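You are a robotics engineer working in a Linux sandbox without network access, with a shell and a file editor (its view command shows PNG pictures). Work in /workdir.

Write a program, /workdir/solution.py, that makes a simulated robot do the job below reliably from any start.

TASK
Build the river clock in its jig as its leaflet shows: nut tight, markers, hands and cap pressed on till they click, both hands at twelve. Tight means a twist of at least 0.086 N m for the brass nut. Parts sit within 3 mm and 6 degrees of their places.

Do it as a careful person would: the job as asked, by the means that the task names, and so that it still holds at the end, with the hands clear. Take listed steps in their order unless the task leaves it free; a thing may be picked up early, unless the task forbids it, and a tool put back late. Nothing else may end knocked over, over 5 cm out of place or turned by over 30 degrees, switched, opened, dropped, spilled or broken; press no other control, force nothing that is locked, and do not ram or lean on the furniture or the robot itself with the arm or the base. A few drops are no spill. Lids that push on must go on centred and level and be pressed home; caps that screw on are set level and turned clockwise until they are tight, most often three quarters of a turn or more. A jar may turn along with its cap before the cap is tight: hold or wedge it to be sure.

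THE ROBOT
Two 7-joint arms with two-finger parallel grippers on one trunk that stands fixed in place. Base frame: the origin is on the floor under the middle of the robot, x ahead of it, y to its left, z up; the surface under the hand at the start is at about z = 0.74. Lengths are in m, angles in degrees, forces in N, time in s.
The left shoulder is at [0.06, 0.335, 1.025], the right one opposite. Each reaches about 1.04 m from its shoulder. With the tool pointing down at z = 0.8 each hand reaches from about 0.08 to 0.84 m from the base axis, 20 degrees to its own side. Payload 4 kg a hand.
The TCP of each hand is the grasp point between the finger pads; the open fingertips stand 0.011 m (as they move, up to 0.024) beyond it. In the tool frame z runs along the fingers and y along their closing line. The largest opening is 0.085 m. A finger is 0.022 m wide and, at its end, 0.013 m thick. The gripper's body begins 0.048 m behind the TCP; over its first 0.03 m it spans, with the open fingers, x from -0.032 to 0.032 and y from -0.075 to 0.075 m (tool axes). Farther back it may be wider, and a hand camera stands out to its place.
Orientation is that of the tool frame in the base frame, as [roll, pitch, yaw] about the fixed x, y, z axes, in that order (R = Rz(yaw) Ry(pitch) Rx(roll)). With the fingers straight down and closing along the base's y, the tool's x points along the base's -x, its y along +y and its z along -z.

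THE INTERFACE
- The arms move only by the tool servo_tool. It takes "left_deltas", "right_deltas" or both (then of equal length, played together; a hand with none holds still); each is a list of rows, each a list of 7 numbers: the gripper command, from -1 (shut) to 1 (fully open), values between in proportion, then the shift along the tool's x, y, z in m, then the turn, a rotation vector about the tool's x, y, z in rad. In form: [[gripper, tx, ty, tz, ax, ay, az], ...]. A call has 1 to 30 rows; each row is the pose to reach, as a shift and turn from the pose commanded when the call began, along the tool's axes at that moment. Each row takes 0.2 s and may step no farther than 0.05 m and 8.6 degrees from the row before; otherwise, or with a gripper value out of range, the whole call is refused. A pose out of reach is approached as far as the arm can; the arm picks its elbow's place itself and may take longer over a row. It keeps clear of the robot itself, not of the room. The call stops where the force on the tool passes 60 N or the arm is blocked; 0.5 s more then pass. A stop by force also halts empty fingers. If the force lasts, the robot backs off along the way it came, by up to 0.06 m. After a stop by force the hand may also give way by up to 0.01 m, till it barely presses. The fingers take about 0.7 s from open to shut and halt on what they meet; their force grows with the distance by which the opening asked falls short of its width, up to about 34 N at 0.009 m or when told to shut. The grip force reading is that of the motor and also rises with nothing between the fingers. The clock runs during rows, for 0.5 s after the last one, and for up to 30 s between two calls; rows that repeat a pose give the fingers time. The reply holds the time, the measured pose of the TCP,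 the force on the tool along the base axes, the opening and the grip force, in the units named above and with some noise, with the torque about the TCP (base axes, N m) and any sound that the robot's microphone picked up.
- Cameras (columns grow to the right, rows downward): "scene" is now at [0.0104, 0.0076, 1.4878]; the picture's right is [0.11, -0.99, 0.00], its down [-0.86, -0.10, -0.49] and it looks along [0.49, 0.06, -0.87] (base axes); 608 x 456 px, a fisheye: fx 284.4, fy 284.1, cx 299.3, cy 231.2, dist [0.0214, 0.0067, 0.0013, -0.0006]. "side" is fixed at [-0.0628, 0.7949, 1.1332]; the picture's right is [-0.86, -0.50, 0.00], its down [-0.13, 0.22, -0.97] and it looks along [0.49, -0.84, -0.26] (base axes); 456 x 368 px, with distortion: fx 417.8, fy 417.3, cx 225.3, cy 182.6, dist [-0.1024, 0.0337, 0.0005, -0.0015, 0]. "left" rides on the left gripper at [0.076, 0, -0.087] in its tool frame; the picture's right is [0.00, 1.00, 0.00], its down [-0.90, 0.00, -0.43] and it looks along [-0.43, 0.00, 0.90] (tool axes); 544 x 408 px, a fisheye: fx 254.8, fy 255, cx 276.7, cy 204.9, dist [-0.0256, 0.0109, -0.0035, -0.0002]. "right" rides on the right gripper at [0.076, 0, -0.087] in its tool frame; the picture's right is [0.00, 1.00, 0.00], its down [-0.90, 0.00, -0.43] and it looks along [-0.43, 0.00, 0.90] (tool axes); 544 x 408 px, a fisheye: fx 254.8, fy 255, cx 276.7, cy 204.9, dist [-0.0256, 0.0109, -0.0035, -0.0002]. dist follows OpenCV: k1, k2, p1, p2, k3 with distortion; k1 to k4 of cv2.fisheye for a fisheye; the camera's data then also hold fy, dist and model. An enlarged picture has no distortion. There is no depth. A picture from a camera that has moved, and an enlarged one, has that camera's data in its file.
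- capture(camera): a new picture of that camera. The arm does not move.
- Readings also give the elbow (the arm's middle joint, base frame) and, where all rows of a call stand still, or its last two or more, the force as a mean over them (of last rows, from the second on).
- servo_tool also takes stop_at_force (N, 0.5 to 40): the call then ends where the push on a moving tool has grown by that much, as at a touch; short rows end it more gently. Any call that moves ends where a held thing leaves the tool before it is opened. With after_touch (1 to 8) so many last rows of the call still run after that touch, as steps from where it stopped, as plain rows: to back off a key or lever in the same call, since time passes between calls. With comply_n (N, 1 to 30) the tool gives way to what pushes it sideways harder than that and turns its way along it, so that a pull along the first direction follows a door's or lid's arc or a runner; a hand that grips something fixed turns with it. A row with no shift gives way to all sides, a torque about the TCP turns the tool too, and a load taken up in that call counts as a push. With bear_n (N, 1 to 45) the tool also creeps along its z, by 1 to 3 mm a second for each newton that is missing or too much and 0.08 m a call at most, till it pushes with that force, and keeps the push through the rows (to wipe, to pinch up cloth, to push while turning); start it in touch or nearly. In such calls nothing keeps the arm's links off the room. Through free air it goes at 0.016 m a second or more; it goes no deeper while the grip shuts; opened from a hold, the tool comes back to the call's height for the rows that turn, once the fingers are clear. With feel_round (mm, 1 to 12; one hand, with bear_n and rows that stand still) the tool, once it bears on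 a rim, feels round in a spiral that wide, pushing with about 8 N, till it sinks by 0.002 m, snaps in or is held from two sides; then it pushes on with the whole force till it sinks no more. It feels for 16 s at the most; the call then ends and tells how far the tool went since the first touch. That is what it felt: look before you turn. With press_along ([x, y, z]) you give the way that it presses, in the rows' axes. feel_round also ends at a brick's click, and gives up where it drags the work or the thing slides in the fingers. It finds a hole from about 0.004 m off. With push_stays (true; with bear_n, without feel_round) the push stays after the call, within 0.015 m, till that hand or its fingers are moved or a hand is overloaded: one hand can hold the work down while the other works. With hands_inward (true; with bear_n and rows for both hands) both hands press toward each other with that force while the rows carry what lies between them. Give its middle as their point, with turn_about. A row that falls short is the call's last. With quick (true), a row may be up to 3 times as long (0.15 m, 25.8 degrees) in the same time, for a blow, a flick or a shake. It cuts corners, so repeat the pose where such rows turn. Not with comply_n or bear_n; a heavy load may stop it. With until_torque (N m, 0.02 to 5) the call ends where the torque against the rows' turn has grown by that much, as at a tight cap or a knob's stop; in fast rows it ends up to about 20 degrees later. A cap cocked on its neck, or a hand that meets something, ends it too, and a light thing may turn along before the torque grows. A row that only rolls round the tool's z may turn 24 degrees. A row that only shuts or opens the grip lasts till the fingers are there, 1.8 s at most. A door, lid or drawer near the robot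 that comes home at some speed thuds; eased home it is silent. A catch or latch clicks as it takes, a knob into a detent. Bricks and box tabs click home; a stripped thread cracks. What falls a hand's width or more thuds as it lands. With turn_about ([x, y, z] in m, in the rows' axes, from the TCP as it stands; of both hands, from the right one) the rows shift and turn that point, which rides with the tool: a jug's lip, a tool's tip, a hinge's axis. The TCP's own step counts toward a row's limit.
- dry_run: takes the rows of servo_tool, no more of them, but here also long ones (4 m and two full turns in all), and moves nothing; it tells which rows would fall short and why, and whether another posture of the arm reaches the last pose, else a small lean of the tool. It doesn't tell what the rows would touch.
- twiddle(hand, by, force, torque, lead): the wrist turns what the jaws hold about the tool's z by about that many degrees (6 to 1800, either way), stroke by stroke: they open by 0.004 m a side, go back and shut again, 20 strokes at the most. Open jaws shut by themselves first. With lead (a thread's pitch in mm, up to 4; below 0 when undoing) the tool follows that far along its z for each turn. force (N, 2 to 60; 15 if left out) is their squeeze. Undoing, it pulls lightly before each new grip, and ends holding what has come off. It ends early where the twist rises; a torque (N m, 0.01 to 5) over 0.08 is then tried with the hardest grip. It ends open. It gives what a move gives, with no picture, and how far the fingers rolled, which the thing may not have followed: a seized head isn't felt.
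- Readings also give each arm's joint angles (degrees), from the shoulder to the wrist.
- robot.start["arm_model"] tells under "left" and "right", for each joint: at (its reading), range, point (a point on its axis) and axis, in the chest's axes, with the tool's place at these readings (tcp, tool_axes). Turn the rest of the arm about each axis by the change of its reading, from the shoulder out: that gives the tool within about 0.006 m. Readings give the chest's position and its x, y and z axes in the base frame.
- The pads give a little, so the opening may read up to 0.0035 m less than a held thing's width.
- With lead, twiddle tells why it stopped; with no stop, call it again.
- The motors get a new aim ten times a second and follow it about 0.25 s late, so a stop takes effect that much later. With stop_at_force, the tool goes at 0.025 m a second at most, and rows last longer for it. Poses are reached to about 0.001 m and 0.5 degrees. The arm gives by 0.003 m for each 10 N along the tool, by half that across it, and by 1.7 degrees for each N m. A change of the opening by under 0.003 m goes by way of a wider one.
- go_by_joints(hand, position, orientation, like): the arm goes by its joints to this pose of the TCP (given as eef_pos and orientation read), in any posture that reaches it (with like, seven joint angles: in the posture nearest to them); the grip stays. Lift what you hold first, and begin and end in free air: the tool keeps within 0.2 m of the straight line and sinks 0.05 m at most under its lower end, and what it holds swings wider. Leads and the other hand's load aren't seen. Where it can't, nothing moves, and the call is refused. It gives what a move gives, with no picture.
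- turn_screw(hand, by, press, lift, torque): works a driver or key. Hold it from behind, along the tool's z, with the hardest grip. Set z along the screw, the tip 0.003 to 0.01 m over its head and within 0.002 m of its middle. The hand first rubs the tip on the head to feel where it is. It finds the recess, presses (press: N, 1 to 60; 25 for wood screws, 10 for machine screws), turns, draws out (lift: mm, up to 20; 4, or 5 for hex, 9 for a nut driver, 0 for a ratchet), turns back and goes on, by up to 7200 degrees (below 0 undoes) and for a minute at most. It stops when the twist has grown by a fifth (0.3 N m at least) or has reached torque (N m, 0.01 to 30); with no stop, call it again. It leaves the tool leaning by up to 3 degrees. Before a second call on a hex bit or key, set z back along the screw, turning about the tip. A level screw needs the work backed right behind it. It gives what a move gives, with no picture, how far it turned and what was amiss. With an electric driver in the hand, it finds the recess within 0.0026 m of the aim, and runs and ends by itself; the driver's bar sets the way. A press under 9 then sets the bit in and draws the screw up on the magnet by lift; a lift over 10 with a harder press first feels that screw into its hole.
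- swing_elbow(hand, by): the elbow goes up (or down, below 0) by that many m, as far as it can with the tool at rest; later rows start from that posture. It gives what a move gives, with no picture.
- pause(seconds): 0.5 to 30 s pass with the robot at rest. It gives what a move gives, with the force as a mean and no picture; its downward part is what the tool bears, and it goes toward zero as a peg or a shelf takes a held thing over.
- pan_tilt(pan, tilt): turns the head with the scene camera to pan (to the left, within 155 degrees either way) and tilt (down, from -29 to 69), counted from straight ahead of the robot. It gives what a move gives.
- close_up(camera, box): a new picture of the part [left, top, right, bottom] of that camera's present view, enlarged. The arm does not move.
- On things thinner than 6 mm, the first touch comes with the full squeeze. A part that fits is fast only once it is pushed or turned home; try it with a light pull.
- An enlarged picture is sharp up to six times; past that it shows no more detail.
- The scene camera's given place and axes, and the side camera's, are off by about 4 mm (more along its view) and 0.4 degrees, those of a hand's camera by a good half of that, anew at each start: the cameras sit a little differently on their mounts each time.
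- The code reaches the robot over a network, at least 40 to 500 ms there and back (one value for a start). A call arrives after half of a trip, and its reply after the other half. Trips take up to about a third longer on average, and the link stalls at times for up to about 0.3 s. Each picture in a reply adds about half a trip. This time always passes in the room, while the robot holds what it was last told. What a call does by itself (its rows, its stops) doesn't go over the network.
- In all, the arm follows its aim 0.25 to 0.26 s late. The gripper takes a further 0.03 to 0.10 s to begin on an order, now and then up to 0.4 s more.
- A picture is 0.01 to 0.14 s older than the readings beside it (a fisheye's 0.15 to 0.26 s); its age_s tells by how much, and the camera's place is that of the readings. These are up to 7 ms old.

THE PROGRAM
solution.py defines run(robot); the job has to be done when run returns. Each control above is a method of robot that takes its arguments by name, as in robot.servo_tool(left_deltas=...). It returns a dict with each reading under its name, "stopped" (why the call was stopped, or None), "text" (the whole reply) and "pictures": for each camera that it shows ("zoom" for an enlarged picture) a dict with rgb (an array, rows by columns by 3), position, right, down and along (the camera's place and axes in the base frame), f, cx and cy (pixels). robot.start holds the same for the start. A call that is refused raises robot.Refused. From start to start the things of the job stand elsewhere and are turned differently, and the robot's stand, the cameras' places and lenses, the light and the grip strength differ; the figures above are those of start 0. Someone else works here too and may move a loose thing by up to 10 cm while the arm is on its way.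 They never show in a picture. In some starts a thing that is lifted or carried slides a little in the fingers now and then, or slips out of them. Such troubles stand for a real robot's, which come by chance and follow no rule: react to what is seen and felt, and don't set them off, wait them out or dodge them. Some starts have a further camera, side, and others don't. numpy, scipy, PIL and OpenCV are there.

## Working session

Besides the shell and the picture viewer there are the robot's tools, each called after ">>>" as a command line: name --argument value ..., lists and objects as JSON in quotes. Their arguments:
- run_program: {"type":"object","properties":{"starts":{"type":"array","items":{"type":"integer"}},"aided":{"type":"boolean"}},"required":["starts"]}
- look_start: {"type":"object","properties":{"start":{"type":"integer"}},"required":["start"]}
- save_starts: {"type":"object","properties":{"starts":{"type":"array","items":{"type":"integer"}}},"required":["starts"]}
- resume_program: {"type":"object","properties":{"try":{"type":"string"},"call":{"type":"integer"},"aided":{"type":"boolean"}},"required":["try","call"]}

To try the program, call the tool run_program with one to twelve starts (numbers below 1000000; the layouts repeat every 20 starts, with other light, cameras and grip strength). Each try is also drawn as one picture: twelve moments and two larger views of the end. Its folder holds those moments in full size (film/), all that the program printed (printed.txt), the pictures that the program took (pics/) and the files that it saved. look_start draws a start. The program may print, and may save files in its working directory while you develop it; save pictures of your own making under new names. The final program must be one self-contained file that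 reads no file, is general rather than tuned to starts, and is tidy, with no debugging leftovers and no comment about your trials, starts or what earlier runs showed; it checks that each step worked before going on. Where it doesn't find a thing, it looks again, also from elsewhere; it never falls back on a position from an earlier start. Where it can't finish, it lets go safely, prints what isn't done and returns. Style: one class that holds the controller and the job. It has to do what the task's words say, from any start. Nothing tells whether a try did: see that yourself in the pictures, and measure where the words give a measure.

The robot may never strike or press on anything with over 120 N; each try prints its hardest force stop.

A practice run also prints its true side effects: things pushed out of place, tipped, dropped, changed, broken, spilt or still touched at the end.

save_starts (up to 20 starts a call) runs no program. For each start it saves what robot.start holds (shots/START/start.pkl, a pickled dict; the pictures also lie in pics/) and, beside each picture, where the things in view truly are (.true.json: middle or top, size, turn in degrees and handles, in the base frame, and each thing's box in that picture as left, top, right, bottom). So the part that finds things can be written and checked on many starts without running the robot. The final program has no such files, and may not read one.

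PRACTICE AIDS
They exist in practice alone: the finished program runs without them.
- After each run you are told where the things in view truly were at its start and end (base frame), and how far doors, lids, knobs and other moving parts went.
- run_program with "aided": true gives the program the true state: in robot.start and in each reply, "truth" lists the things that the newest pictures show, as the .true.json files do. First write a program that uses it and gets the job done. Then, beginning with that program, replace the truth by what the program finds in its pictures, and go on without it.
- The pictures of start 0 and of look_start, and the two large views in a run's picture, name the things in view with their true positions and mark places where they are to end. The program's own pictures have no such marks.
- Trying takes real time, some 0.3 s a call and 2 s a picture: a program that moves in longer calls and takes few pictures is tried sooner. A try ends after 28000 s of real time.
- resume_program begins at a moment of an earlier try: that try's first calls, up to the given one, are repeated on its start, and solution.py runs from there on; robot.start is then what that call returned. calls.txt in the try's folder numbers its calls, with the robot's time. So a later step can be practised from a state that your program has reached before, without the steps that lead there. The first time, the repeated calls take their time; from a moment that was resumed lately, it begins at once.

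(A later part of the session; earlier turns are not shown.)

View /tmp/m.png

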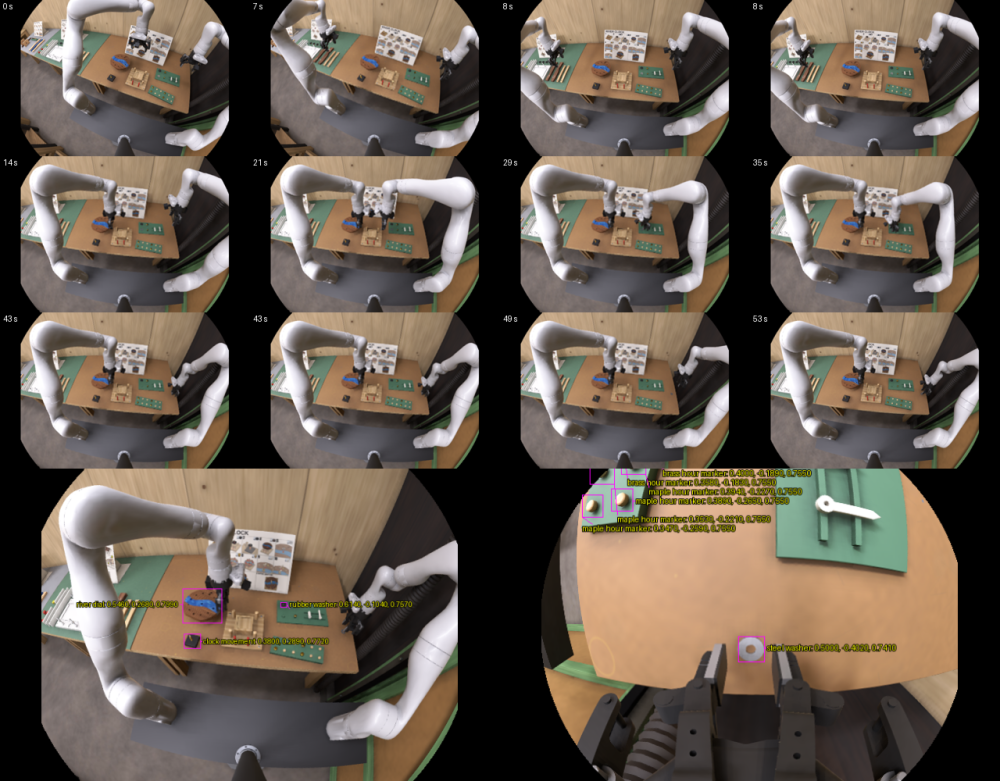

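```bash
cd /workdir; sed -n 1,420p dev/clock.py
```

```text
"""Build the river clock in its jig, step by step as its leaflet shows.

The left hand sets the movement and the dial, the right hand all the small parts. Things are
first spotted in a top view of the bench, then measured by fitting their outlines to close-ups
of a hand camera, and at last set home by touch. A part that slips out of the fingers is found
by what has changed in the pictures, stood up again and then set like any other.

Lengths are in m and angles in degrees. The pose of a thing is [x, y, z, yaw]; the yaw of the
jig and of the dial points to twelve o'clock. The yaw of a tool is that of its x axis.
"""

import itertools
from contextlib import suppress
from functools import partial
from types import SimpleNamespace

import cv2
import numpy as np
from scipy import ndimage, signal
from scipy.optimize import linear_sum_assignment
from scipy.spatial.transform import Rotation

MM = 0.001
UP = np.array([0.0, 0.0, 1.0])
TRIES = 8

# The robot.
FULL_OPENING = 0.085
CAMERA_PLACE = np.array([0.076, 0.0, -0.087])
CAMERA_TURN = Rotation.from_euler("zy", [90, -25.5], degrees=True)
INWARD = {"left": -90, "right": 90}
PARKING = {"left": (0.4, 0.52, 1.04), "right": (0.45, -0.27, 1.04)}
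ELBOW_UP = [10, 15, 0, 95, 0, 70, 90]
SHOULDER, UPPER_ARM, FOREARM, WRIST = np.array([0.06, -0.335, 1.025]), 0.421, 0.314, 0.31
ELBOW_BOUND = -0.36
LEAN_YAW, LEAST_LEAN, MOST_LEAN = 124, -20, 66

# Heights of the bench and of what stands on it.
BENCH = 0.74
BOARD = BENCH + 8 * MM
HOLDER = BENCH + 14 * MM
TRAY = BENCH + 16 * MM
POCKET = BENCH + 49 * MM
RISER = BENCH + 50 * MM
POSTS = BENCH + 68 * MM
FACE = BENCH + 86 * MM
THREAD_TOP = BENCH + 95 * MM
SHAFT_TIP = BENCH + 113 * MM
CRUISE = BENCH + 175 * MM

# Sizes of the large parts.
CASE_WIDTH, CASE_HEIGHT, BUSH_WIDTH = 56 * MM, 16 * MM, 8 * MM
DIAL_RADIUS, DIAL_THICKNESS, HOUR_RADIUS = 90 * MM, 18 * MM, 63 * MM
JIG_BERTH = 0.135
CLASP_GAP, CLASP_LEAN, CLASP_FORCE = 35 * MM, 22, 12
NUT_TORQUE, NUT_LEAD = 0.13, 1.0

# The least score of an outline that counts as found; the cosine of a tilt that counts as upright.
FOUND = 0.25
STANDS = 0.94


def small_part(looks, blade=(), **millimetres):
    """Describe a small part. Its origin lies under its head or hub, on its axis.

    looks: its length, width (mm), brightness and redness in a top view of its tray
    blade: half width, shoulder and tip of a clock hand (mm)
    radius, wall, bore: the shape of its head or hub; top: its height with chamfer or dome
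    stem, shank: length and radius of a marker's stem
    seat: height of its origin over the bench once it is home
    bite: height of the gripping fingertips over its origin
    entry: how near to its seat it must be to have found its hole or shaft
    """
    sizes = {"bore": 0, "stem": 0, "shank": 0, "top": millimetres["wall"], **millimetres}
    part = SimpleNamespace(looks=np.array(looks), blade=np.array(blade) * MM,
                           **{name: size * MM for name, size in sizes.items()})
    part.seat += BENCH
    part.middle = np.array([part.blade[2] - part.radius if blade else 0, 0,
                            part.top - part.stem]) / 2
    return part


RUBBER = small_part((29, 27, -0.8, 0.05), radius=14, wall=3, bore=4.25, seat=65, bite=-6, entry=12)
STEEL = small_part((25, 24, 0.3, 0.1), radius=11.5, wall=2, bore=4.25, seat=86, bite=-5, entry=7)
NUT = small_part((24, 21, -0.1, 1.25), radius=9.4, wall=6, bore=4.25, seat=88, bite=-2.5, entry=9)
BRASS = small_part((20, 18, 0.0, 1.3), radius=8, wall=5.5, top=7, stem=10, shank=4.6, seat=86,
                   bite=0.8, entry=7)
MAPLE = small_part((16, 14.5, 0.45, 0.45), radius=6, wall=5.5, top=7, stem=10, shank=3.3, seat=86,
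                   bite=0.8, entry=7)
HOUR = small_part((47, 18, 0.6, 0.1), (5.3, 29, 37.8), radius=6.7, wall=6.5, bore=2.8, seat=95.3,
                  bite=1, entry=4)
MINUTE = small_part((60, 18, 0.6, 0.1), (3.9, 43, 51.5), radius=6.7, wall=6.5, bore=2.0,
                    seat=102.2, bite=1, entry=4)
CAP = small_part((17.5, 14, -0.15, 1.05), radius=6.3, wall=6.3, top=8, seat=108.3, bite=0.8,
                 entry=3)


def without(parts, part):
    """A list of parts with one less of a kind."""
    index = [kind is part for kind in parts].index(True)
    return parts[:index] + parts[index + 1:]


# --- Geometry ------------------------------------------------------------------------------------

def tool(yaw, lean=0):
    """The orientation of a tool whose fingers point down, and by a lean toward its camera."""
    return Rotation.from_euler("xyz", [180, -lean, yaw], degrees=True)


def yawed(angle):
    return Rotation.from_euler("z", angle, degrees=True)


def tumbled(yaw, tilt):
    """The orientation of a part whose top is tilted toward its yaw."""
    return Rotation.from_euler("ZY", [yaw, tilt], degrees=True)


def toward(angle):
    return yawed(angle).apply([1.0, 0.0, 0.0])


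def bearing(vector):
    return float(np.degrees(np.arctan2(vector[1], vector[0])))


def wrap(angle, period=360):
    return (angle + period / 2) % period - period / 2


def unit(vector):
    return vector / np.linalg.norm(vector)


def at(point, z):
    """The point at another height."""
    return np.array([point[0], point[1], z])


def apart(a, b):
    """The level distance between two points."""
    return float(np.hypot(a[0] - b[0], a[1] - b[1]))


def outside(point, low, high):
    """The level distance of a point from the rectangle between two corners."""
    return apart(point, np.clip(point[:2], low, high))


def through(eye, point, z):
    """Where the line of sight from an eye through a point reaches a height."""
    return eye + (point - eye) * (z - eye[2]) / (point[..., 2:] - eye[2])


def fingertip(opening):
    """How far the fingertips stand beyond the TCP at an opening."""
    return np.sqrt(0.057 ** 2 - (opening / 2 - 0.0055) ** 2) - 0.0324


def line(hand, corners, step):
    """Evenly spaced tool poses along some others; the wrist turns the way that it has room for."""
    middle, poses = np.array([180, 0, INWARD[hand] / 2]), []
    for (start, first), (end, last) in zip(corners, corners[1:]):
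        a, b = (middle + wrap(turn.as_euler("xyz", degrees=True) - middle) for turn in (first, last))
        count = int(max(np.linalg.norm(end - start) / step, np.linalg.norm(b - a) / 7)) + 1
        poses += [(start + (end - start) * share,
                   Rotation.from_euler("xyz", a + (b - a) * share, degrees=True))
                  for share in np.arange(1, count + 1) / count]
    return poses


def strain(place, turn):
    """How hard a pose is for the right arm: too far, too near, or with an awkward wrist."""
    fingers = turn.apply(UP)
    span = place - WRIST * fingers - SHOULDER
    length, way = np.linalg.norm(span), unit(span)
    along = min((length ** 2 + UPPER_ARM ** 2 - FOREARM ** 2) / (2 * length), UPPER_ARM)
    elbow = along * way + np.sqrt(UPPER_ARM ** 2 - along ** 2) * unit(UP - way[2] * way)
    bend = np.degrees(np.arccos(unit(span - elbow) @ fingers))
    lean = np.degrees(np.arccos(min(1, -fingers[2])))
    return (max(0, length - 0.71, 0.28 - length) / MM + max(0, bend - 108, min(lean, 42 - bend))
            + max(0, ELBOW_BOUND + 0.02 - SHOULDER[1] - elbow[1]) / MM)


def block(centre, top, radius=0, half=(0, 0), yaw=0, bottom=0):
    """An obstacle: an upright box, widened all round by a radius."""
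    return SimpleNamespace(centre=np.array(centre[:2]), top=top, bottom=bottom, radius=radius,
                           half=np.array(half), axes=yawed(yaw).as_matrix()[:2, :2])


# The leaflet stands behind the jig, and the bench ends on the right.
KEEP_OUT = [block((0.84, 0.2), BENCH + 0.25, half=(0.2, 0.3)),
            block((0.5, -0.7), BENCH + 0.8, half=(0.6, 0.23))]


def part_block(part, pose):
    return block(pose[:3] + part.middle[0] * toward(pose[3]), pose[2] + part.top, part.radius,
                 (part.middle[0], 0), pose[3], pose[2])


def beside(obstacle, points):
    """The level distance of points from an obstacle, below 0 inside it."""
    out = np.abs((points[..., :2] - obstacle.centre) @ obstacle.axes) - obstacle.half
    return np.linalg.norm(out.clip(0), axis=-1) + out.max(-1).clip(None, 0) - obstacle.radius


def overlap(obstacles, points):
    """How deep points lie in the obstacles, with a margin at their sides."""
    z = points[..., 2]
    return np.max([np.min([2.5 * MM - beside(one, points), one.top - z, z - one.bottom], 0)
                   for one in obstacles], 0).clip(0)


def gripper_hull(gap):
    """Points of the gripper and its camera in tool axes, from the middle between the fingertips."""
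    inner = gap / 2 / MM
    sections = [(0, 11, inner, inner + 10), (7, 11, inner, inner + 13), (16, 11, inner, inner + 13),
                (30, 12, inner, inner + 20), (50, 20, 0, inner + 38), (72, 34, 0, 70),
                (100, 40, 0, 70), (140, 48, 0, 60), (200, 50, 0, 50), (270, 55, 0, 55)]
    points = [(x, side * y, -back) for back, deep, near, far in sections for side in (-1, 1)
              for x in (-deep, 0, deep) for y in np.linspace(near, far, 3)]
    points += itertools.product((70, 100), (-30, 0, 30), (-90, -130, -180))
    return np.array(points) * MM


# --- Outlines: rows of a point and the direction of the edge there, in a thing's own frame -------

def arc(radius, z, centre=(0, 0), first=0, last=360, count=40):
    angle = np.radians(first + (last - first) * (np.arange(count) + 0.5) / count)
    cos, sin, zero = np.cos(angle), np.sin(angle), np.zeros(count)
    points = np.stack([centre[0] + radius * cos, centre[1] + radius * sin, z + zero], 1)
    return np.stack([points, np.stack([-sin, cos, zero], 1)], 1)


def chain(corners, count=8):
    corners = np.array(corners, float)
    share = (np.arange(count)[:, None] + 0.5) / count
    return np.concatenate([
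        np.stack([a + (b - a) * share, np.tile(unit(b - a), (count, 1))], 1)
        for a, b in zip(corners, corners[1:])])


def frame(near, far, side, z):
    return chain([(near, -side, z), (far, -side, z), (far, side, z), (near, side, z),
                  (near, -side, z)], 12)


def jig_outline():
    posts = [arc(7 * MM, 67 * MM, (49.5 * MM * x, 49.5 * MM * y), count=10)
             for x in (-1, 1) for y in (-1, 1)]
    rims = [frame(-half, half, half, 54 * MM) for half in (28.7 * MM, 37.8 * MM)]
    return np.concatenate([frame(-99.5 * MM, 80.5 * MM, 85 * MM, 16 * MM), *rims, *posts])


def case_outline(eye):
    """The movement's black case against its ground, as seen from eye."""
    half, chamfer, sides = CASE_WIDTH / 2, 1.5 * MM, []
    for angle in (0, 90, 180, 270):
        z = chamfer if eye @ toward(angle) > half else CASE_HEIGHT - chamfer
        sides.append(chain(yawed(angle).apply([(half, -0.9 * half, z), (half, 0.9 * half, z)]), 16))
    return np.concatenate(sides)


def hole_radius(hour):
    return 3.65 * MM if hour % 3 else 5 * MM


def marker(hour):
    return MAPLE if hour % 3 else BRASS


def dial_outline(marked=False):
    """The round part of the dial's rim, and its holes or the markers in them."""
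    edges = [arc(DIAL_RADIUS, 0, first=-150, last=150, count=90)]
    for hour in range(12):
        radius, z = (marker(hour).radius, 3 * MM) if marked else (hole_radius(hour), 0)
        edges.append(arc(radius, z, HOUR_RADIUS * toward(-30 * hour), count=8))
    return np.concatenate(edges)


def blade_outline(part):
    half, shoulder, tip = part.blade
    corners = [(part.radius, half), (shoulder, half), (tip, 0), (shoulder, -half),
               (part.radius, -half)]
    return chain([(*corner, 3 * MM) for corner in corners])


def part_outline(part, eye):
    """An upright small part as seen from eye."""
    if part.blade.size:
        edges = [arc(part.radius, part.wall, count=24), blade_outline(part)]
    else:
        near = bearing(eye)
        edges = [arc(part.radius, part.wall, first=near + 90, last=near + 270, count=24),
                 arc(part.radius, 0, first=near - 90, last=near + 90, count=16)]
    if part.bore:
        edges.append(arc(part.bore, part.wall, count=16))
    return np.concatenate(edges)


def solids(part):
    """Points that span each convex piece of a small part, about its middle."""
    profiles = [[(part.radius, 0), (part.radius, part.wall),
                 (part.radius + part.wall - part.top, part.top)]]
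    if part.stem:
        profiles.append([(part.shank, 0), (part.shank, MM - part.stem),
                         (part.shank - MM, -part.stem)])
    pieces = [np.concatenate([arc(*ring, count=24) for ring in rings]) for rings in profiles]
    if part.blade.size:
        pieces.append(blade_outline(part))
    return [piece[:, 0] - part.middle for piece in pieces]


def finger_outline(opening):
    """The pads' ends in the tool frame."""
    inner, z, half = opening / 2 - 0.4 * MM, fingertip(opening) - 2.5 * MM, 11 * MM
    outer = inner + 7.5 * MM
    return np.concatenate([
        chain([(half, side * outer, z - 5 * MM), (half, side * outer, z), (half, side * inner, z),
               (-half, side * inner, z), (-half, side * inner, z - 18 * MM)])
        for side in (-1, 1)])


# --- Pictures ------------------------------------------------------------------------------------

def project(view, points):
    """The pixels of points in a close-up."""
    ray = (points - view.origin) @ view.axes
    return (view.centre + view.f * ray[..., :2] / np.maximum(ray[..., 2:], MM)).astype("f4")


def placed(outline, poses):
    """Both ends of every small piece of an outline, for every pose."""
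    x, y, z = np.moveaxis(np.stack([outline[:, 0], outline[:, 0] + outline[:, 1] * MM], 1), -1, 0)
    yaw = np.radians(poses[:, 3, None, None])
    cos, sin = np.cos(yaw), np.sin(yaw)
    turned = np.stack([cos * x - sin * y, sin * x + cos * y, z + 0 * yaw], -1)
    return turned + poses[:, None, None, :3]


def edge_tensor(view, blur):
    """The squares of a picture's gradients, at a blur in pixels."""
    blur = max(1.2, blur)
    soft = cv2.GaussianBlur(np.log(view.rgb.astype("f4") + 12), (0, 0), blur)
    du, dv = (cv2.Sobel(soft, -1, *order, scale=blur / 8) for order in ((1, 0), (0, 1)))
    return np.dstack([(du * du).mean(2), (du * dv).mean(2), (dv * dv).mean(2)])


def edge_scores(view, tensor, outline, poses):
    """How well the picture's edges run along the outline, for every pose."""
    ends = project(view, placed(outline, poses))
    way = ends[:, :, 1] - ends[:, :, 0]
    u, v = np.moveaxis(way / (np.linalg.norm(way, axis=-1, keepdims=True) + 1e-9), -1, 0)
    sample = cv2.remap(tensor, np.ascontiguousarray(ends[:, :, 0]), None, cv2.INTER_LINEAR)
    uu, uv, vv = np.moveaxis(sample, -1, 0)
    along = uu * u * u + 2 * uv * u * v + vv * v * v
    across, along = np.sqrt(np.abs(uu + vv - along)), np.sqrt(np.abs(along))
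    return (across / (across + 0.06) - along / (along + 0.06)).mean(1)


def fit(view, outline, guess, spans, step):
    """The pose within spans of a guess at which an outline fits a view best, and its score."""
    best, spans = np.array(guess, float), np.array(spans, float)
    pixels = view.f / ((best[:3] + outline[:, 0].mean(0) - view.origin) @ view.axes[:, 2])
    scale = np.array([1, 1, 1, np.degrees(1 / np.hypot(*outline[:, 0, :2].T).max())])
    while True:
        tensor = edge_tensor(view, 0.7 * step * pixels)
        counts = np.ceil(spans / (step * scale) - 1e-6).astype(int)
        grid = np.array(list(itertools.product(*(range(-n, n + 1) for n in counts))))
        poses = best + grid * step * scale
        batches = np.array_split(poses, len(poses) * len(outline) // 100000 + 1)
        scores = np.concatenate([edge_scores(view, tensor, outline, batch) for batch in batches])
        best = poses[scores.argmax()]
        if step * pixels < 0.5 or step < 0.1 * MM:
            return best, float(scores.max())
        spans, step = (spans > 0) * scale * step, step / 2


def fit_solid(view, outline_from, guess, spans, step):
    """Like fit, for an outline that depends on where in the thing's frame it is seen from."""
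    def outline(pose):
        return outline_from(yawed(-pose[3]).apply(view.origin - pose[:3]))

    rough, _ = fit(view, outline(np.array(guess)), guess, spans, step)
    finer = np.where(np.array(spans) > 0, [step, step, step, 3], 0)
    return fit(view, outline(rough), rough, finer, step / 2)


def colour_bins(rgb):
    """The brightness and hues of pixels, as indices into a palette."""
    red, green, blue = np.moveaxis(np.log(rgb + 12.0), -1, 0)
    bins = [(green - 2.4) * 8, (red - green + 1) * 24, (blue - green + 2.4) * 14]
    return tuple(one.astype(int).clip(0, 47) for one in bins)


def palette(rgb):
    """How common each colour is among some pixels."""
    counts = np.zeros((48, 48, 48))
    np.add.at(counts, colour_bins(rgb), 1)
    return ndimage.gaussian_filter(counts / counts.sum(), (2, 0.8, 1))


def facing(view, point, down, half, step):
    """What a view shows within half of a point, square to the line of sight, a step a pixel."""
    sight, count = unit(point - view.origin), int(half / step)
    axes = np.array([np.cross(down, sight), down, sight]).T
    rows, columns = np.mgrid[-count:count + 1, -count:count + 1] * step
    points = point + np.dstack([columns, rows]) @ axes[:, :2].T
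    pixels = view.f * step / np.linalg.norm(point - view.origin)
    soft = cv2.GaussianBlur(view.rgb, (0, 0), max(0.3, 0.4 * pixels))
    rgb = cv2.remap(soft, project(view, points), None, cv2.INTER_LINEAR,
                    borderMode=cv2.BORDER_REPLICATE)
    return SimpleNamespace(rgb=rgb, points=points, axes=axes)


def silhouette(pieces, axes, half, step):
    """The share of each pixel that convex pieces cover when they are seen along some axes."""
    count = int(half / step)
    mask = np.zeros((2 * count + 1, 2 * count + 1), "u1")
```

```bash
cd /workdir; sed -n 420,860p dev/clock.py
```

```text
    mask = np.zeros((2 * count + 1, 2 * count + 1), "u1")
    for piece in pieces:
        corners = cv2.convexHull((16 * (count + piece @ axes[:, :2] / step)).astype("i4"))
        cv2.fillConvexPoly(mask, corners, 255, cv2.LINE_AA, 4)
    return mask.astype("f4") / 255


def part_mask(part, pieces, axes, half, step):
    """The silhouette of a small part's pieces without the mouth of its bore."""
    mask = silhouette(pieces, axes, half, step)
    if part.bore and abs(axes[2, 2]) > 0.3:
        mouth = arc(part.bore, part.wall * (axes[2, 2] < 0))[:, 0] - part.middle
        mask *= 1 - silhouette([mouth], axes, half, step)
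    return mask


def part_palette(view, part, pose):
    """The colours of an upright part's head or hub in a view."""
    middle = pose[:3] + yawed(pose[3]).apply(part.middle)
    sizes = (0.035, 0.3 * MM)
    patch = facing(view, middle, unit(np.cross(middle - view.origin, [1, 0, 0])), *sizes)
    mask = part_mask(part, solids(part)[:1], yawed(-pose[3]).as_matrix() @ patch.axes, *sizes)
    return palette(patch.rgb[cv2.erode(mask, np.ones((5, 5))) > 0.9])


def edge_ways(picture):
    """The direction of a picture's edges, as a unit vector at twice its angle, and their strength."""
    soft = cv2.GaussianBlur(picture, (0, 0), 1)
    du, dv = (np.atleast_3d(cv2.Sobel(soft, -1, *order, scale=1 / 8)) for order in ((1, 0), (0, 1)))
    doubled = np.dstack([(du * du - dv * dv).mean(2), (2 * du * dv).mean(2)])
    square = np.linalg.norm(doubled, axis=2, keepdims=True)
    return doubled / (square + 1e-12), np.sqrt(square)


def covered(view, points, known):
    """Which points are in line of sight with known parts, given as pairs with their poses."""
    hidden = np.zeros(points.shape[:-1], bool)
    for part, pose in known:
        behind = through(view.origin, points, pose[2] + part.top / 2)
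        hidden |= beside(part_block(part, pose), behind) < 3 * MM
    return hidden


def fit_tumbled(views, part, colours, guess, known):
    """How a small part of some colours lies near a guess of its middle, from two views.

    Its silhouette is matched with the edges and the colours of both views at once. They are turned
    so that the part has to be in the same row in both.
    """
    def features(view, common):
        patch = facing(view, guess, down, size + span, step)
        own, other = (shares[colour_bins(patch.rgb)] for shares in (colours + 1e-6, common))
        ways, strength = edge_ways(np.log(patch.rgb.astype("f4") + 12))
        likeness = (own - other) / (own + other) * colours.any()
        patch.layers = np.dstack([ways * strength / (strength + 0.03), likeness]).astype("f4")
        patch.layers[covered(view, patch.points, known)] = 0
        return patch

    def match(yaw, tilt):
        turn, maps, best = tumbled(yaw, tilt), [], 0
        for patch in patches:
            mask = part_mask(part, pieces, turn.as_matrix().T @ patch.axes, size, step)
            ways, strength = edge_ways(mask)
            length, area = strength * step / MM, 0.2 * mask * (step / MM) ** 2
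            template = np.dstack([ways * length, area]).astype("f4")
            agreement = signal.fftconvolve(patch.layers, template[::-1, ::-1], "valid", (0, 1))
            maps.append(agreement.sum(2) - 0.15 * length.sum())
            best += length.sum() + area.sum()
        slack = int(MM / step)
        rows = sum(ndimage.maximum_filter1d(one.max(1), 2 * slack + 1) for one in maps)
        near = np.abs(np.arange(len(rows)) - rows.argmax())[:, None] <= slack
        spots, slopes = [], []
        for view, patch, one in zip(views, patches, maps):
            peak = np.unravel_index(np.where(near, one, -np.inf).argmax(), one.shape)
            spot = patch.points[tuple(np.add(peak, len(mask) // 2))]
            spots.append(through(view.origin, spot, guess[2]))
            slopes.append((view.origin - spot) / (view.origin - spot)[2])
        gap, closing = spots[0] - spots[1], slopes[0] - slopes[1]
        middle = np.mean(spots, 0) - (gap @ closing) / (closing @ closing) * np.mean(slopes, 0)
        return SimpleNamespace(evidence=rows.max(), score=rows.max() / best, yaw=yaw, tilt=tilt,
                               middle=middle, origin=middle - turn.apply(part.middle),
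                               up=turn.apply(UP))

    pieces, commons = solids(part), [palette(view.rgb[::3, ::3]) for view in views]
    size = np.linalg.norm(np.concatenate(pieces), axis=1).max() + 3 * MM
    if part.blade.size:
        turns = list(itertools.product(range(0, 360, 10), (-30, -15, 0, 15, 30)))
    else:
        turns = [(yaw, tilt) for tilt in range(0, 91 if part.bore else 181, 18)
                 for yaw in (range(0, 360, 15) if tilt % 180 else [0])]
    for step, span in ((0.8 * MM, 0.022), (0.6 * MM, 4 * MM), (0.3 * MM, 3 * MM)):
        down = unit(np.cross(*(guess - view.origin for view in views)))
        patches = [features(view, common) for view, common in zip(views, commons)]
        found = max((match(*turn) for turn in turns), key=lambda one: one.evidence)
        guess = found.middle
        if span < 0.01:
            turns = list(itertools.product(found.yaw + np.arange(-8, 9, 4),
                                           found.tilt + np.arange(-12, 13, 6)))
    return found


def top_view(views, z):
    """The views joined to a picture of the bench at one height, 1 mm a pixel, and its points."""
    x, y = np.meshgrid(np.arange(0.27, 0.78, MM), np.arange(-0.46, 0.54, MM), indexing="ij")
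    points = np.stack([x, y, np.full_like(x, z)], -1)
    picture, nearest = np.zeros(points.shape, "f4"), np.ones(x.shape)
    for view in views:
        pixels = project(view, points)
        middle = (np.array(view.rgb.shape[1::-1]) - 1) / 2
        off_middle = np.abs(pixels / middle - 1).max(-1)
        better = off_middle < nearest
        picture[better] = cv2.remap(view.rgb, pixels, None, cv2.INTER_LINEAR)[better]
        nearest[better] = off_middle[better]
    return picture + 1, points


def blobs(mask, picture, points, least, most):
    """The patches of a mask with an area (square mm) between two bounds, the largest first."""
    labels, _ = ndimage.label(ndimage.binary_opening(mask, np.ones((4, 4))))
    found = []
    for number, box in enumerate(ndimage.find_objects(labels), 1):
        inside = labels[box] == number
        if least <= inside.sum() <= most:
            spots = points[box][inside]
            middle, sides, angle = cv2.minAreaRect((spots[:, :2] / MM).astype("f4"))
            found.append(SimpleNamespace(
                area=len(spots), centre=at(np.array(middle) * MM, spots[0, 2]),
                length=max(sides) + 1, width=min(sides) + 1,
                yaw=wrap(angle + 90 * (sides[1] > sides[0]), 180),
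                colour=picture[box][inside].mean(0)))
    return sorted(found, key=lambda blob: -blob.area)


def best_view(views, point):
    """The view that has a point nearest to its middle."""
    return min(views, key=lambda view: np.abs(
        project(view, point) / view.rgb.shape[1::-1] - 0.5).max())


def spot_jig(views):
    """The jig's rough pose, from its two red pins; None if it isn't seen."""
    picture, points = top_view(views, RISER)
    red, green, blue = np.moveaxis(picture, -1, 0)
    pins = blobs((red > 2.2 * green) & (red > 2.2 * blue), picture, points, 30, 900)
    for a, b in itertools.combinations(pins[:6], 2):
        if 0.04 < apart(a.centre, b.centre) < 0.065:
            yaw = wrap(bearing(a.centre - b.centre) + 90, 180)
            guess = at((a.centre + b.centre) / 2 + 84 * MM * toward(yaw), BENCH)
            pose, score = fit(best_view(views, guess), jig_outline(), [*guess, yaw],
                              [0.015, 0.015, 0, 15], 3 * MM)
            if score > 0.6 * FOUND:
                return pose
    return None


def spot_movement(views):
    """The movement's rough pose, from its black case; None if it isn't seen."""
    picture, points = top_view(views, BENCH + CASE_HEIGHT / 2)
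    soft = cv2.blur(picture, (3, 3))
    most, least = soft.max(-1), soft.min(-1)
    dark = (most < 0.6 * np.median(most[most > 2])) & (most < 1.5 * least) & (most > 2)
    for blob in blobs(dark, picture, points, 1200, 7000):
        guess = at(blob.centre, BENCH)
        pose, score = fit_solid(best_view(views, guess), case_outline, [*guess, blob.yaw],
                                [0.015, 0.015, 0, 45], 3 * MM)
        if score > 1.4 * FOUND:
            return pose
    return None


def fit_dial(view, guess, span):
    """The pose of the dial's face near a point, whichever way it is turned, and its score."""
    rim, _ = fit(view, arc(DIAL_RADIUS, 0), [*guess, 0], [span, span, 0, 0], 3 * MM)
    return fit(view, dial_outline(), rim, [4 * MM, 4 * MM, 0, 180], 2 * MM)


def spot_dial(views):
    """The rough pose of the dial's face, from its blue river; None if it isn't seen."""
    for ground in (RISER, BENCH):
        picture, points = top_view(views, ground + DIAL_THICKNESS)
        river = picture[..., 2] > 1.25 * picture[..., 0] + 10
        for blob in blobs(river, picture, points, 1500, 15000):
            pose, score = fit_dial(best_view(views, blob.centre), blob.centre, 0.04)
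            if score > 0.8 * FOUND:
                return pose
    return None


def tray_green(picture):
    red, green, blue = np.moveaxis(picture, -1, 0)
    return (green > 1.18 * red) & (green > 1.03 * blue)


def spot_trays(views):
    """The markers' holder and the parts board, as obstacles."""
    picture, points = top_view(views, HOLDER)
    green = ndimage.binary_fill_holes(tray_green(picture))
    return [block(tray.centre, HOLDER if tray.width < 110 else BOARD, yaw=tray.yaw,
                  half=(tray.length * MM / 2, tray.width * MM / 2))
            for tray in sorted(blobs(green, picture, points, 8000, 70000), key=lambda b: b.width)]


def unlikeness(part, blob, shade, sizes=4):
    """How unlike a part a patch of a top view is; shade is the green of the trays there."""
    looks = [blob.length, blob.width, *np.log(blob.colour[0] / np.array([shade, blob.colour[2]]))]
    return np.linalg.norm((looks - part.looks) / [sizes, sizes, 0.3, 0.3])


def spot_changes(view, earlier, known):
    """Patches that a view shows and an earlier one from there didn't, other than known parts."""
    (picture, points), (before, _) = top_view([view], TRAY), top_view([earlier], TRAY)
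    now, then = (cv2.GaussianBlur(np.log(one + 12), (0, 0), 1) for one in (picture, before))
    near = np.ones((3, 3), "u1")
    change = np.maximum(now - cv2.dilate(then, near), cv2.erode(then, near) - now).max(-1)
    mask = (change > 0.12) & ~tray_green(picture) & (picture[..., 1] > 1) & (before[..., 1] > 1)
    mask[mask] = ~covered(view, points[mask], known)
    return blobs(ndimage.binary_closing(mask, near), picture, points, 40, 2500)


def tray_shade(views):
    picture, _ = top_view(views, TRAY)
    return np.median(np.r_[picture[tray_green(picture)][:, 1], 100])


def spot_parts(views, parts):
    """Pairs of a part and its rough pose, for those of the parts that lie on the green trays.

    The yaw of a round part is the one to grip it with.
    """
    picture, points = top_view(views, TRAY + 4 * MM)
    tray = tray_green(picture)
    found = blobs(ndimage.binary_fill_holes(tray) & ~tray, picture, points, 60, 1500)
    if not found or not parts:
        return []
    shade = tray_shade(views)
    unlike = np.array([[min(3, unlikeness(part, blob, shade)) for blob in found] for part in parts])
    pairs = []
    for row, column in zip(*linear_sum_assignment(unlike ** 2)):
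        part, blob = parts[row], found[column]
        if unlike[row, column] < 3:
            yaw = blob.yaw if part.blade.size else 90 if part.stem else 120
            pairs.append((part, np.r_[at(blob.centre - part.middle[0] * toward(yaw), TRAY), yaw]))
    return pairs


class ClockBuilder:
    """The controller of both arms, and the job."""

    def __init__(self, robot):
        self.robot = robot
        self.state = dict(robot.start)
        self.lens = dict(robot.start["pictures"])
        self.aim = {hand: self.pose(hand) for hand in PARKING}
        self.gap = {hand: FULL_OPENING for hand in PARKING}
        self.taken_from = {}
        self.camera_shift = {camera: np.zeros(3) for camera in ("left", "right", "scene")}
        self.jig = self.axis = self.twelve = self.clasp = self.vacated = None
        self.views, self.reference, self.trays = [], [], []
        self.loose = [RUBBER, STEEL, NUT, *[BRASS] * 4, *[MAPLE] * 8, HOUR, MINUTE, CAP]
        self.stock, self.mounted = [], []
        self.colours = {id(part): np.zeros((48, 48, 48)) for part in self.loose}
        self.begin_step()

    def begin_step(self):
        self.clicks = self.failures = self.examined = 0
        self.home = self.laid = self.in_hand = None
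        self.lifted, self.misses = False, []

    # --- Readings and moves ----------------------------------------------------------------------

    def call(self, control, **arguments):
        reply = getattr(self.robot, control)(**arguments)
        self.state.update(reply)
        self.clicks += any(row.startswith("heard") and ("snap" in row or "click" in row)
                           for row in reply["text"].splitlines())
        return reply

    def pose(self, hand):
        turn = Rotation.from_euler("xyz", self.state[f"{hand}_orientation"], degrees=True)
        return np.array(self.state[f"{hand}_eef_pos"]), turn

    def height(self, hand):
        return self.state[f"{hand}_eef_pos"][2]

    def holds(self, hand, width=None):
        """Whether the fingers are shut on something, or on something of that width."""
        opening = self.state[f"{hand}_opening"]
        fits = opening > 2 * MM if width is None else abs(opening - width) < 2.5 * MM
        return self.gap[hand] == 0 and fits

    def rows(self, hand, poses):
        grip = float(np.clip(2 * self.gap[hand] / FULL_OPENING - 1, -1, 1))
        origin, back = self.aim[hand][0], self.aim[hand][1].inv()
        return {f"{hand}_deltas": [
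            [grip, *back.apply(place - origin).tolist(), *(back * turn).as_rotvec().tolist()]
            for place, turn in poses]}

    def follow(self, hand, poses, **options):
        """Lead the tool through poses; False if it was stopped, which only touch may do."""
        for first in range(0, len(poses), 24):
            leg = poses[first:first + 24]
            reply = self.call("servo_tool", **self.rows(hand, leg), **options)
            self.aim[hand] = leg[-1]
            if reply["stopped"] or "out of reach" in reply["text"]:
                self.aim[hand] = self.pose(hand)
                if not (options and reply["stopped"]):
                    raise RuntimeError(f"the {hand} arm: {reply['stopped'] or 'out of reach'}")
                return False
        return True

    def anchor(self, hand, place=None):
        """Tell the arm its pose in full; after a touch it is only roughly known what it aims at."""
        place, turn = self.aim[hand][0] if place is None else place, self.aim[hand][1]
        self.call("go_by_joints", hand=hand, position=place.tolist(),
                  orientation=turn.as_euler("xyz", degrees=True).tolist(),
                  like=list(self.state[f"{hand}_joint angles"]))
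        self.aim[hand] = (place, turn)

    def move(self, hand, place, turn=None, step=0.04, **options):
        end = (np.array(place), self.aim[hand][1] if turn is None else turn)
        return self.follow(hand, line(hand, [self.aim[hand], end], step), **options)

    def shift(self, hand, by, step=0.04, **options):
        return self.move(hand, self.aim[hand][0] + by, step=step, **options)

    def grip(self, hand, gap):
        """Set the fingers to a gap; 0 shuts them with their whole force."""
        self.gap[hand] = gap
        self.follow(hand, [self.aim[hand]])

    def settle(self, hand, place, turn=None, via=(), step=0.04, **options):
        """Come down on a place ever more slowly, which is how the arm stands most exactly."""
        turn = self.aim[hand][1] if turn is None else turn
        corners = [self.aim[hand], *via]
        over = np.clip(corners[-1][0][2] - place[2], 0, 22 * MM)
        corners.append((place + over * UP, turn))
        last = [(place + share * over * UP, turn) for share in (0.65, 0.4, 0.2, 0.08, 0)]
        return self.follow(hand, line(hand, corners, step) + last, **options)

    def travel(self, hand, place, turn, gap=None):
        """Go up, across over everything on the bench and down to a place."""
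        self.rise(hand, CRUISE)
        self.lean(hand, 0)
        if gap is not None:
            self.gap[hand] = gap
        over = at(place, max(CRUISE, place[2] + 22 * MM))
        _, pitch, yaw = turn.as_euler("xyz", degrees=True)
        if abs(pitch) > 5:
            self.move(hand, over, tool(yaw))
            self.lean(hand, -pitch)
        self.settle(hand, place, turn, [(over, turn)])

    def lean(self, hand, lean):
        """Bring the tool to a lean bit by bit, and keep the elbow from swinging out meanwhile."""
        place, turn = self.aim[hand]
        _, pitch, yaw = turn.as_euler("xyz", degrees=True)
        for now in np.linspace(-pitch, lean, int((abs(lean + pitch) + 9) / 14) + 1)[1:]:
            self.move(hand, place, tool(yaw, now))
            if self.state[f"{hand}_elbow"][1] < ELBOW_BOUND:
                self.call("swing_elbow", hand=hand, by=0.06)

    def rise(self, hand, z):
        """Go straight up to a height, gently at first."""
        place, turn = self.aim[hand]
        if place[2] < z - 5 * MM:
            clear = (at(place, min(z, place[2] + 15 * MM)), turn)
            self.follow(hand, line(hand, [(place, turn), clear], 5.1 * MM)
                        + line(hand, [clear, (at(place, z), turn)], 0.025))
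            self.anchor(hand)

    def bring(self, hand, place, turn, low):
        """Carry a thing low over the bench, so it can't fall far, then up beside the jig and on."""
        start = self.aim[hand][0]
        far = [point for point in np.linspace(at(start, low), at(place, low), 40)
               if apart(point, self.jig) > JIG_BERTH and start[2] < low < place[2]]
        self.rise(hand, low if far else place[2])
        via = [(far[-1], turn), (at(far[-1], place[2]), turn)] if far else []
        self.settle(hand, place, turn, via, step=0.02)

    def park(self, hand):
        place, turn = np.array(PARKING[hand]), tool(INWARD[hand])
        if np.linalg.norm(self.aim[hand][0] - place) > 0.02:
            self.rise(hand, CRUISE)
            self.lean(hand, 0)
            self.move(hand, place, turn)

    def probe(self, hand, depth, force, step=2.5 * MM):
        """Go down by a depth, but no farther than a touch of that force; whether it touched."""
        return not self.shift(hand, -depth * UP, step, stop_at_force=force)

    def bear(self, hand, force, **options):
        """Let the tool sink until it bears on something with a force."""
        place = self.aim[hand][0]
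        if not self.follow(hand, [self.aim[hand]] * 15, bear_n=force, **options) or options:
            place = self.pose(hand)[0]
        self.anchor(hand, at(place, self.height(hand)))

    def lower(self, hand, place, entry, force=3):
        """Bring the TCP down to within entry of a place, feeling for the way where held up."""
        clicks, start = self.clicks, self.aim[hand][0]
        self.move(hand, at(place, start[2] - 8 * MM), step=3 * MM)
        tries, options = 3, {}
        while self.height(hand) > place[2] + entry and self.clicks == clicks:
            before = self.height(hand)
            self.bear(hand, force, **options)
            if not self.holds(hand):
                raise RuntimeError("it slipped out of the fingers")
            held_up = before - self.height(hand) < 2 * MM
            tries -= held_up
            if tries < 0:
                raise RuntimeError("it didn't go down to its seat")
            if held_up and options:
                self.anchor(hand, at(place, self.height(hand) + 2 * MM))
            options = {"feel_round": 3} if held_up else {}

    def take(self, hand, width=None):
        """Shut the fingers on a thing, or on a thing of that width."""
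        gap = self.gap[hand]
        self.grip(hand, 0)
        self.taken_from[hand] = (self.pose(hand), gap)
        if not self.holds(hand, width):
            self.grip(hand, gap)
            raise RuntimeError("the fingers missed it")

    def put_back(self, hand):
        """Set what the hand holds down where it was taken from, and let go."""
        if self.holds(hand):
            (place, turn), gap = self.taken_from[hand]
            self.travel(hand, place + 0.025 * UP, turn)
            self.probe(hand, 0.027, 4)
            self.grip(hand, gap)

    # --- Looking ---------------------------------------------------------------------------------

    def look(self, camera, point, half):
        """A close-up of what lies within half of a point."""
        lens = self.lens[camera]
        if camera == "scene":
            origin = lens["position"]
            axes = np.array([lens["right"], lens["down"], lens["along"]]).T
        else:
```

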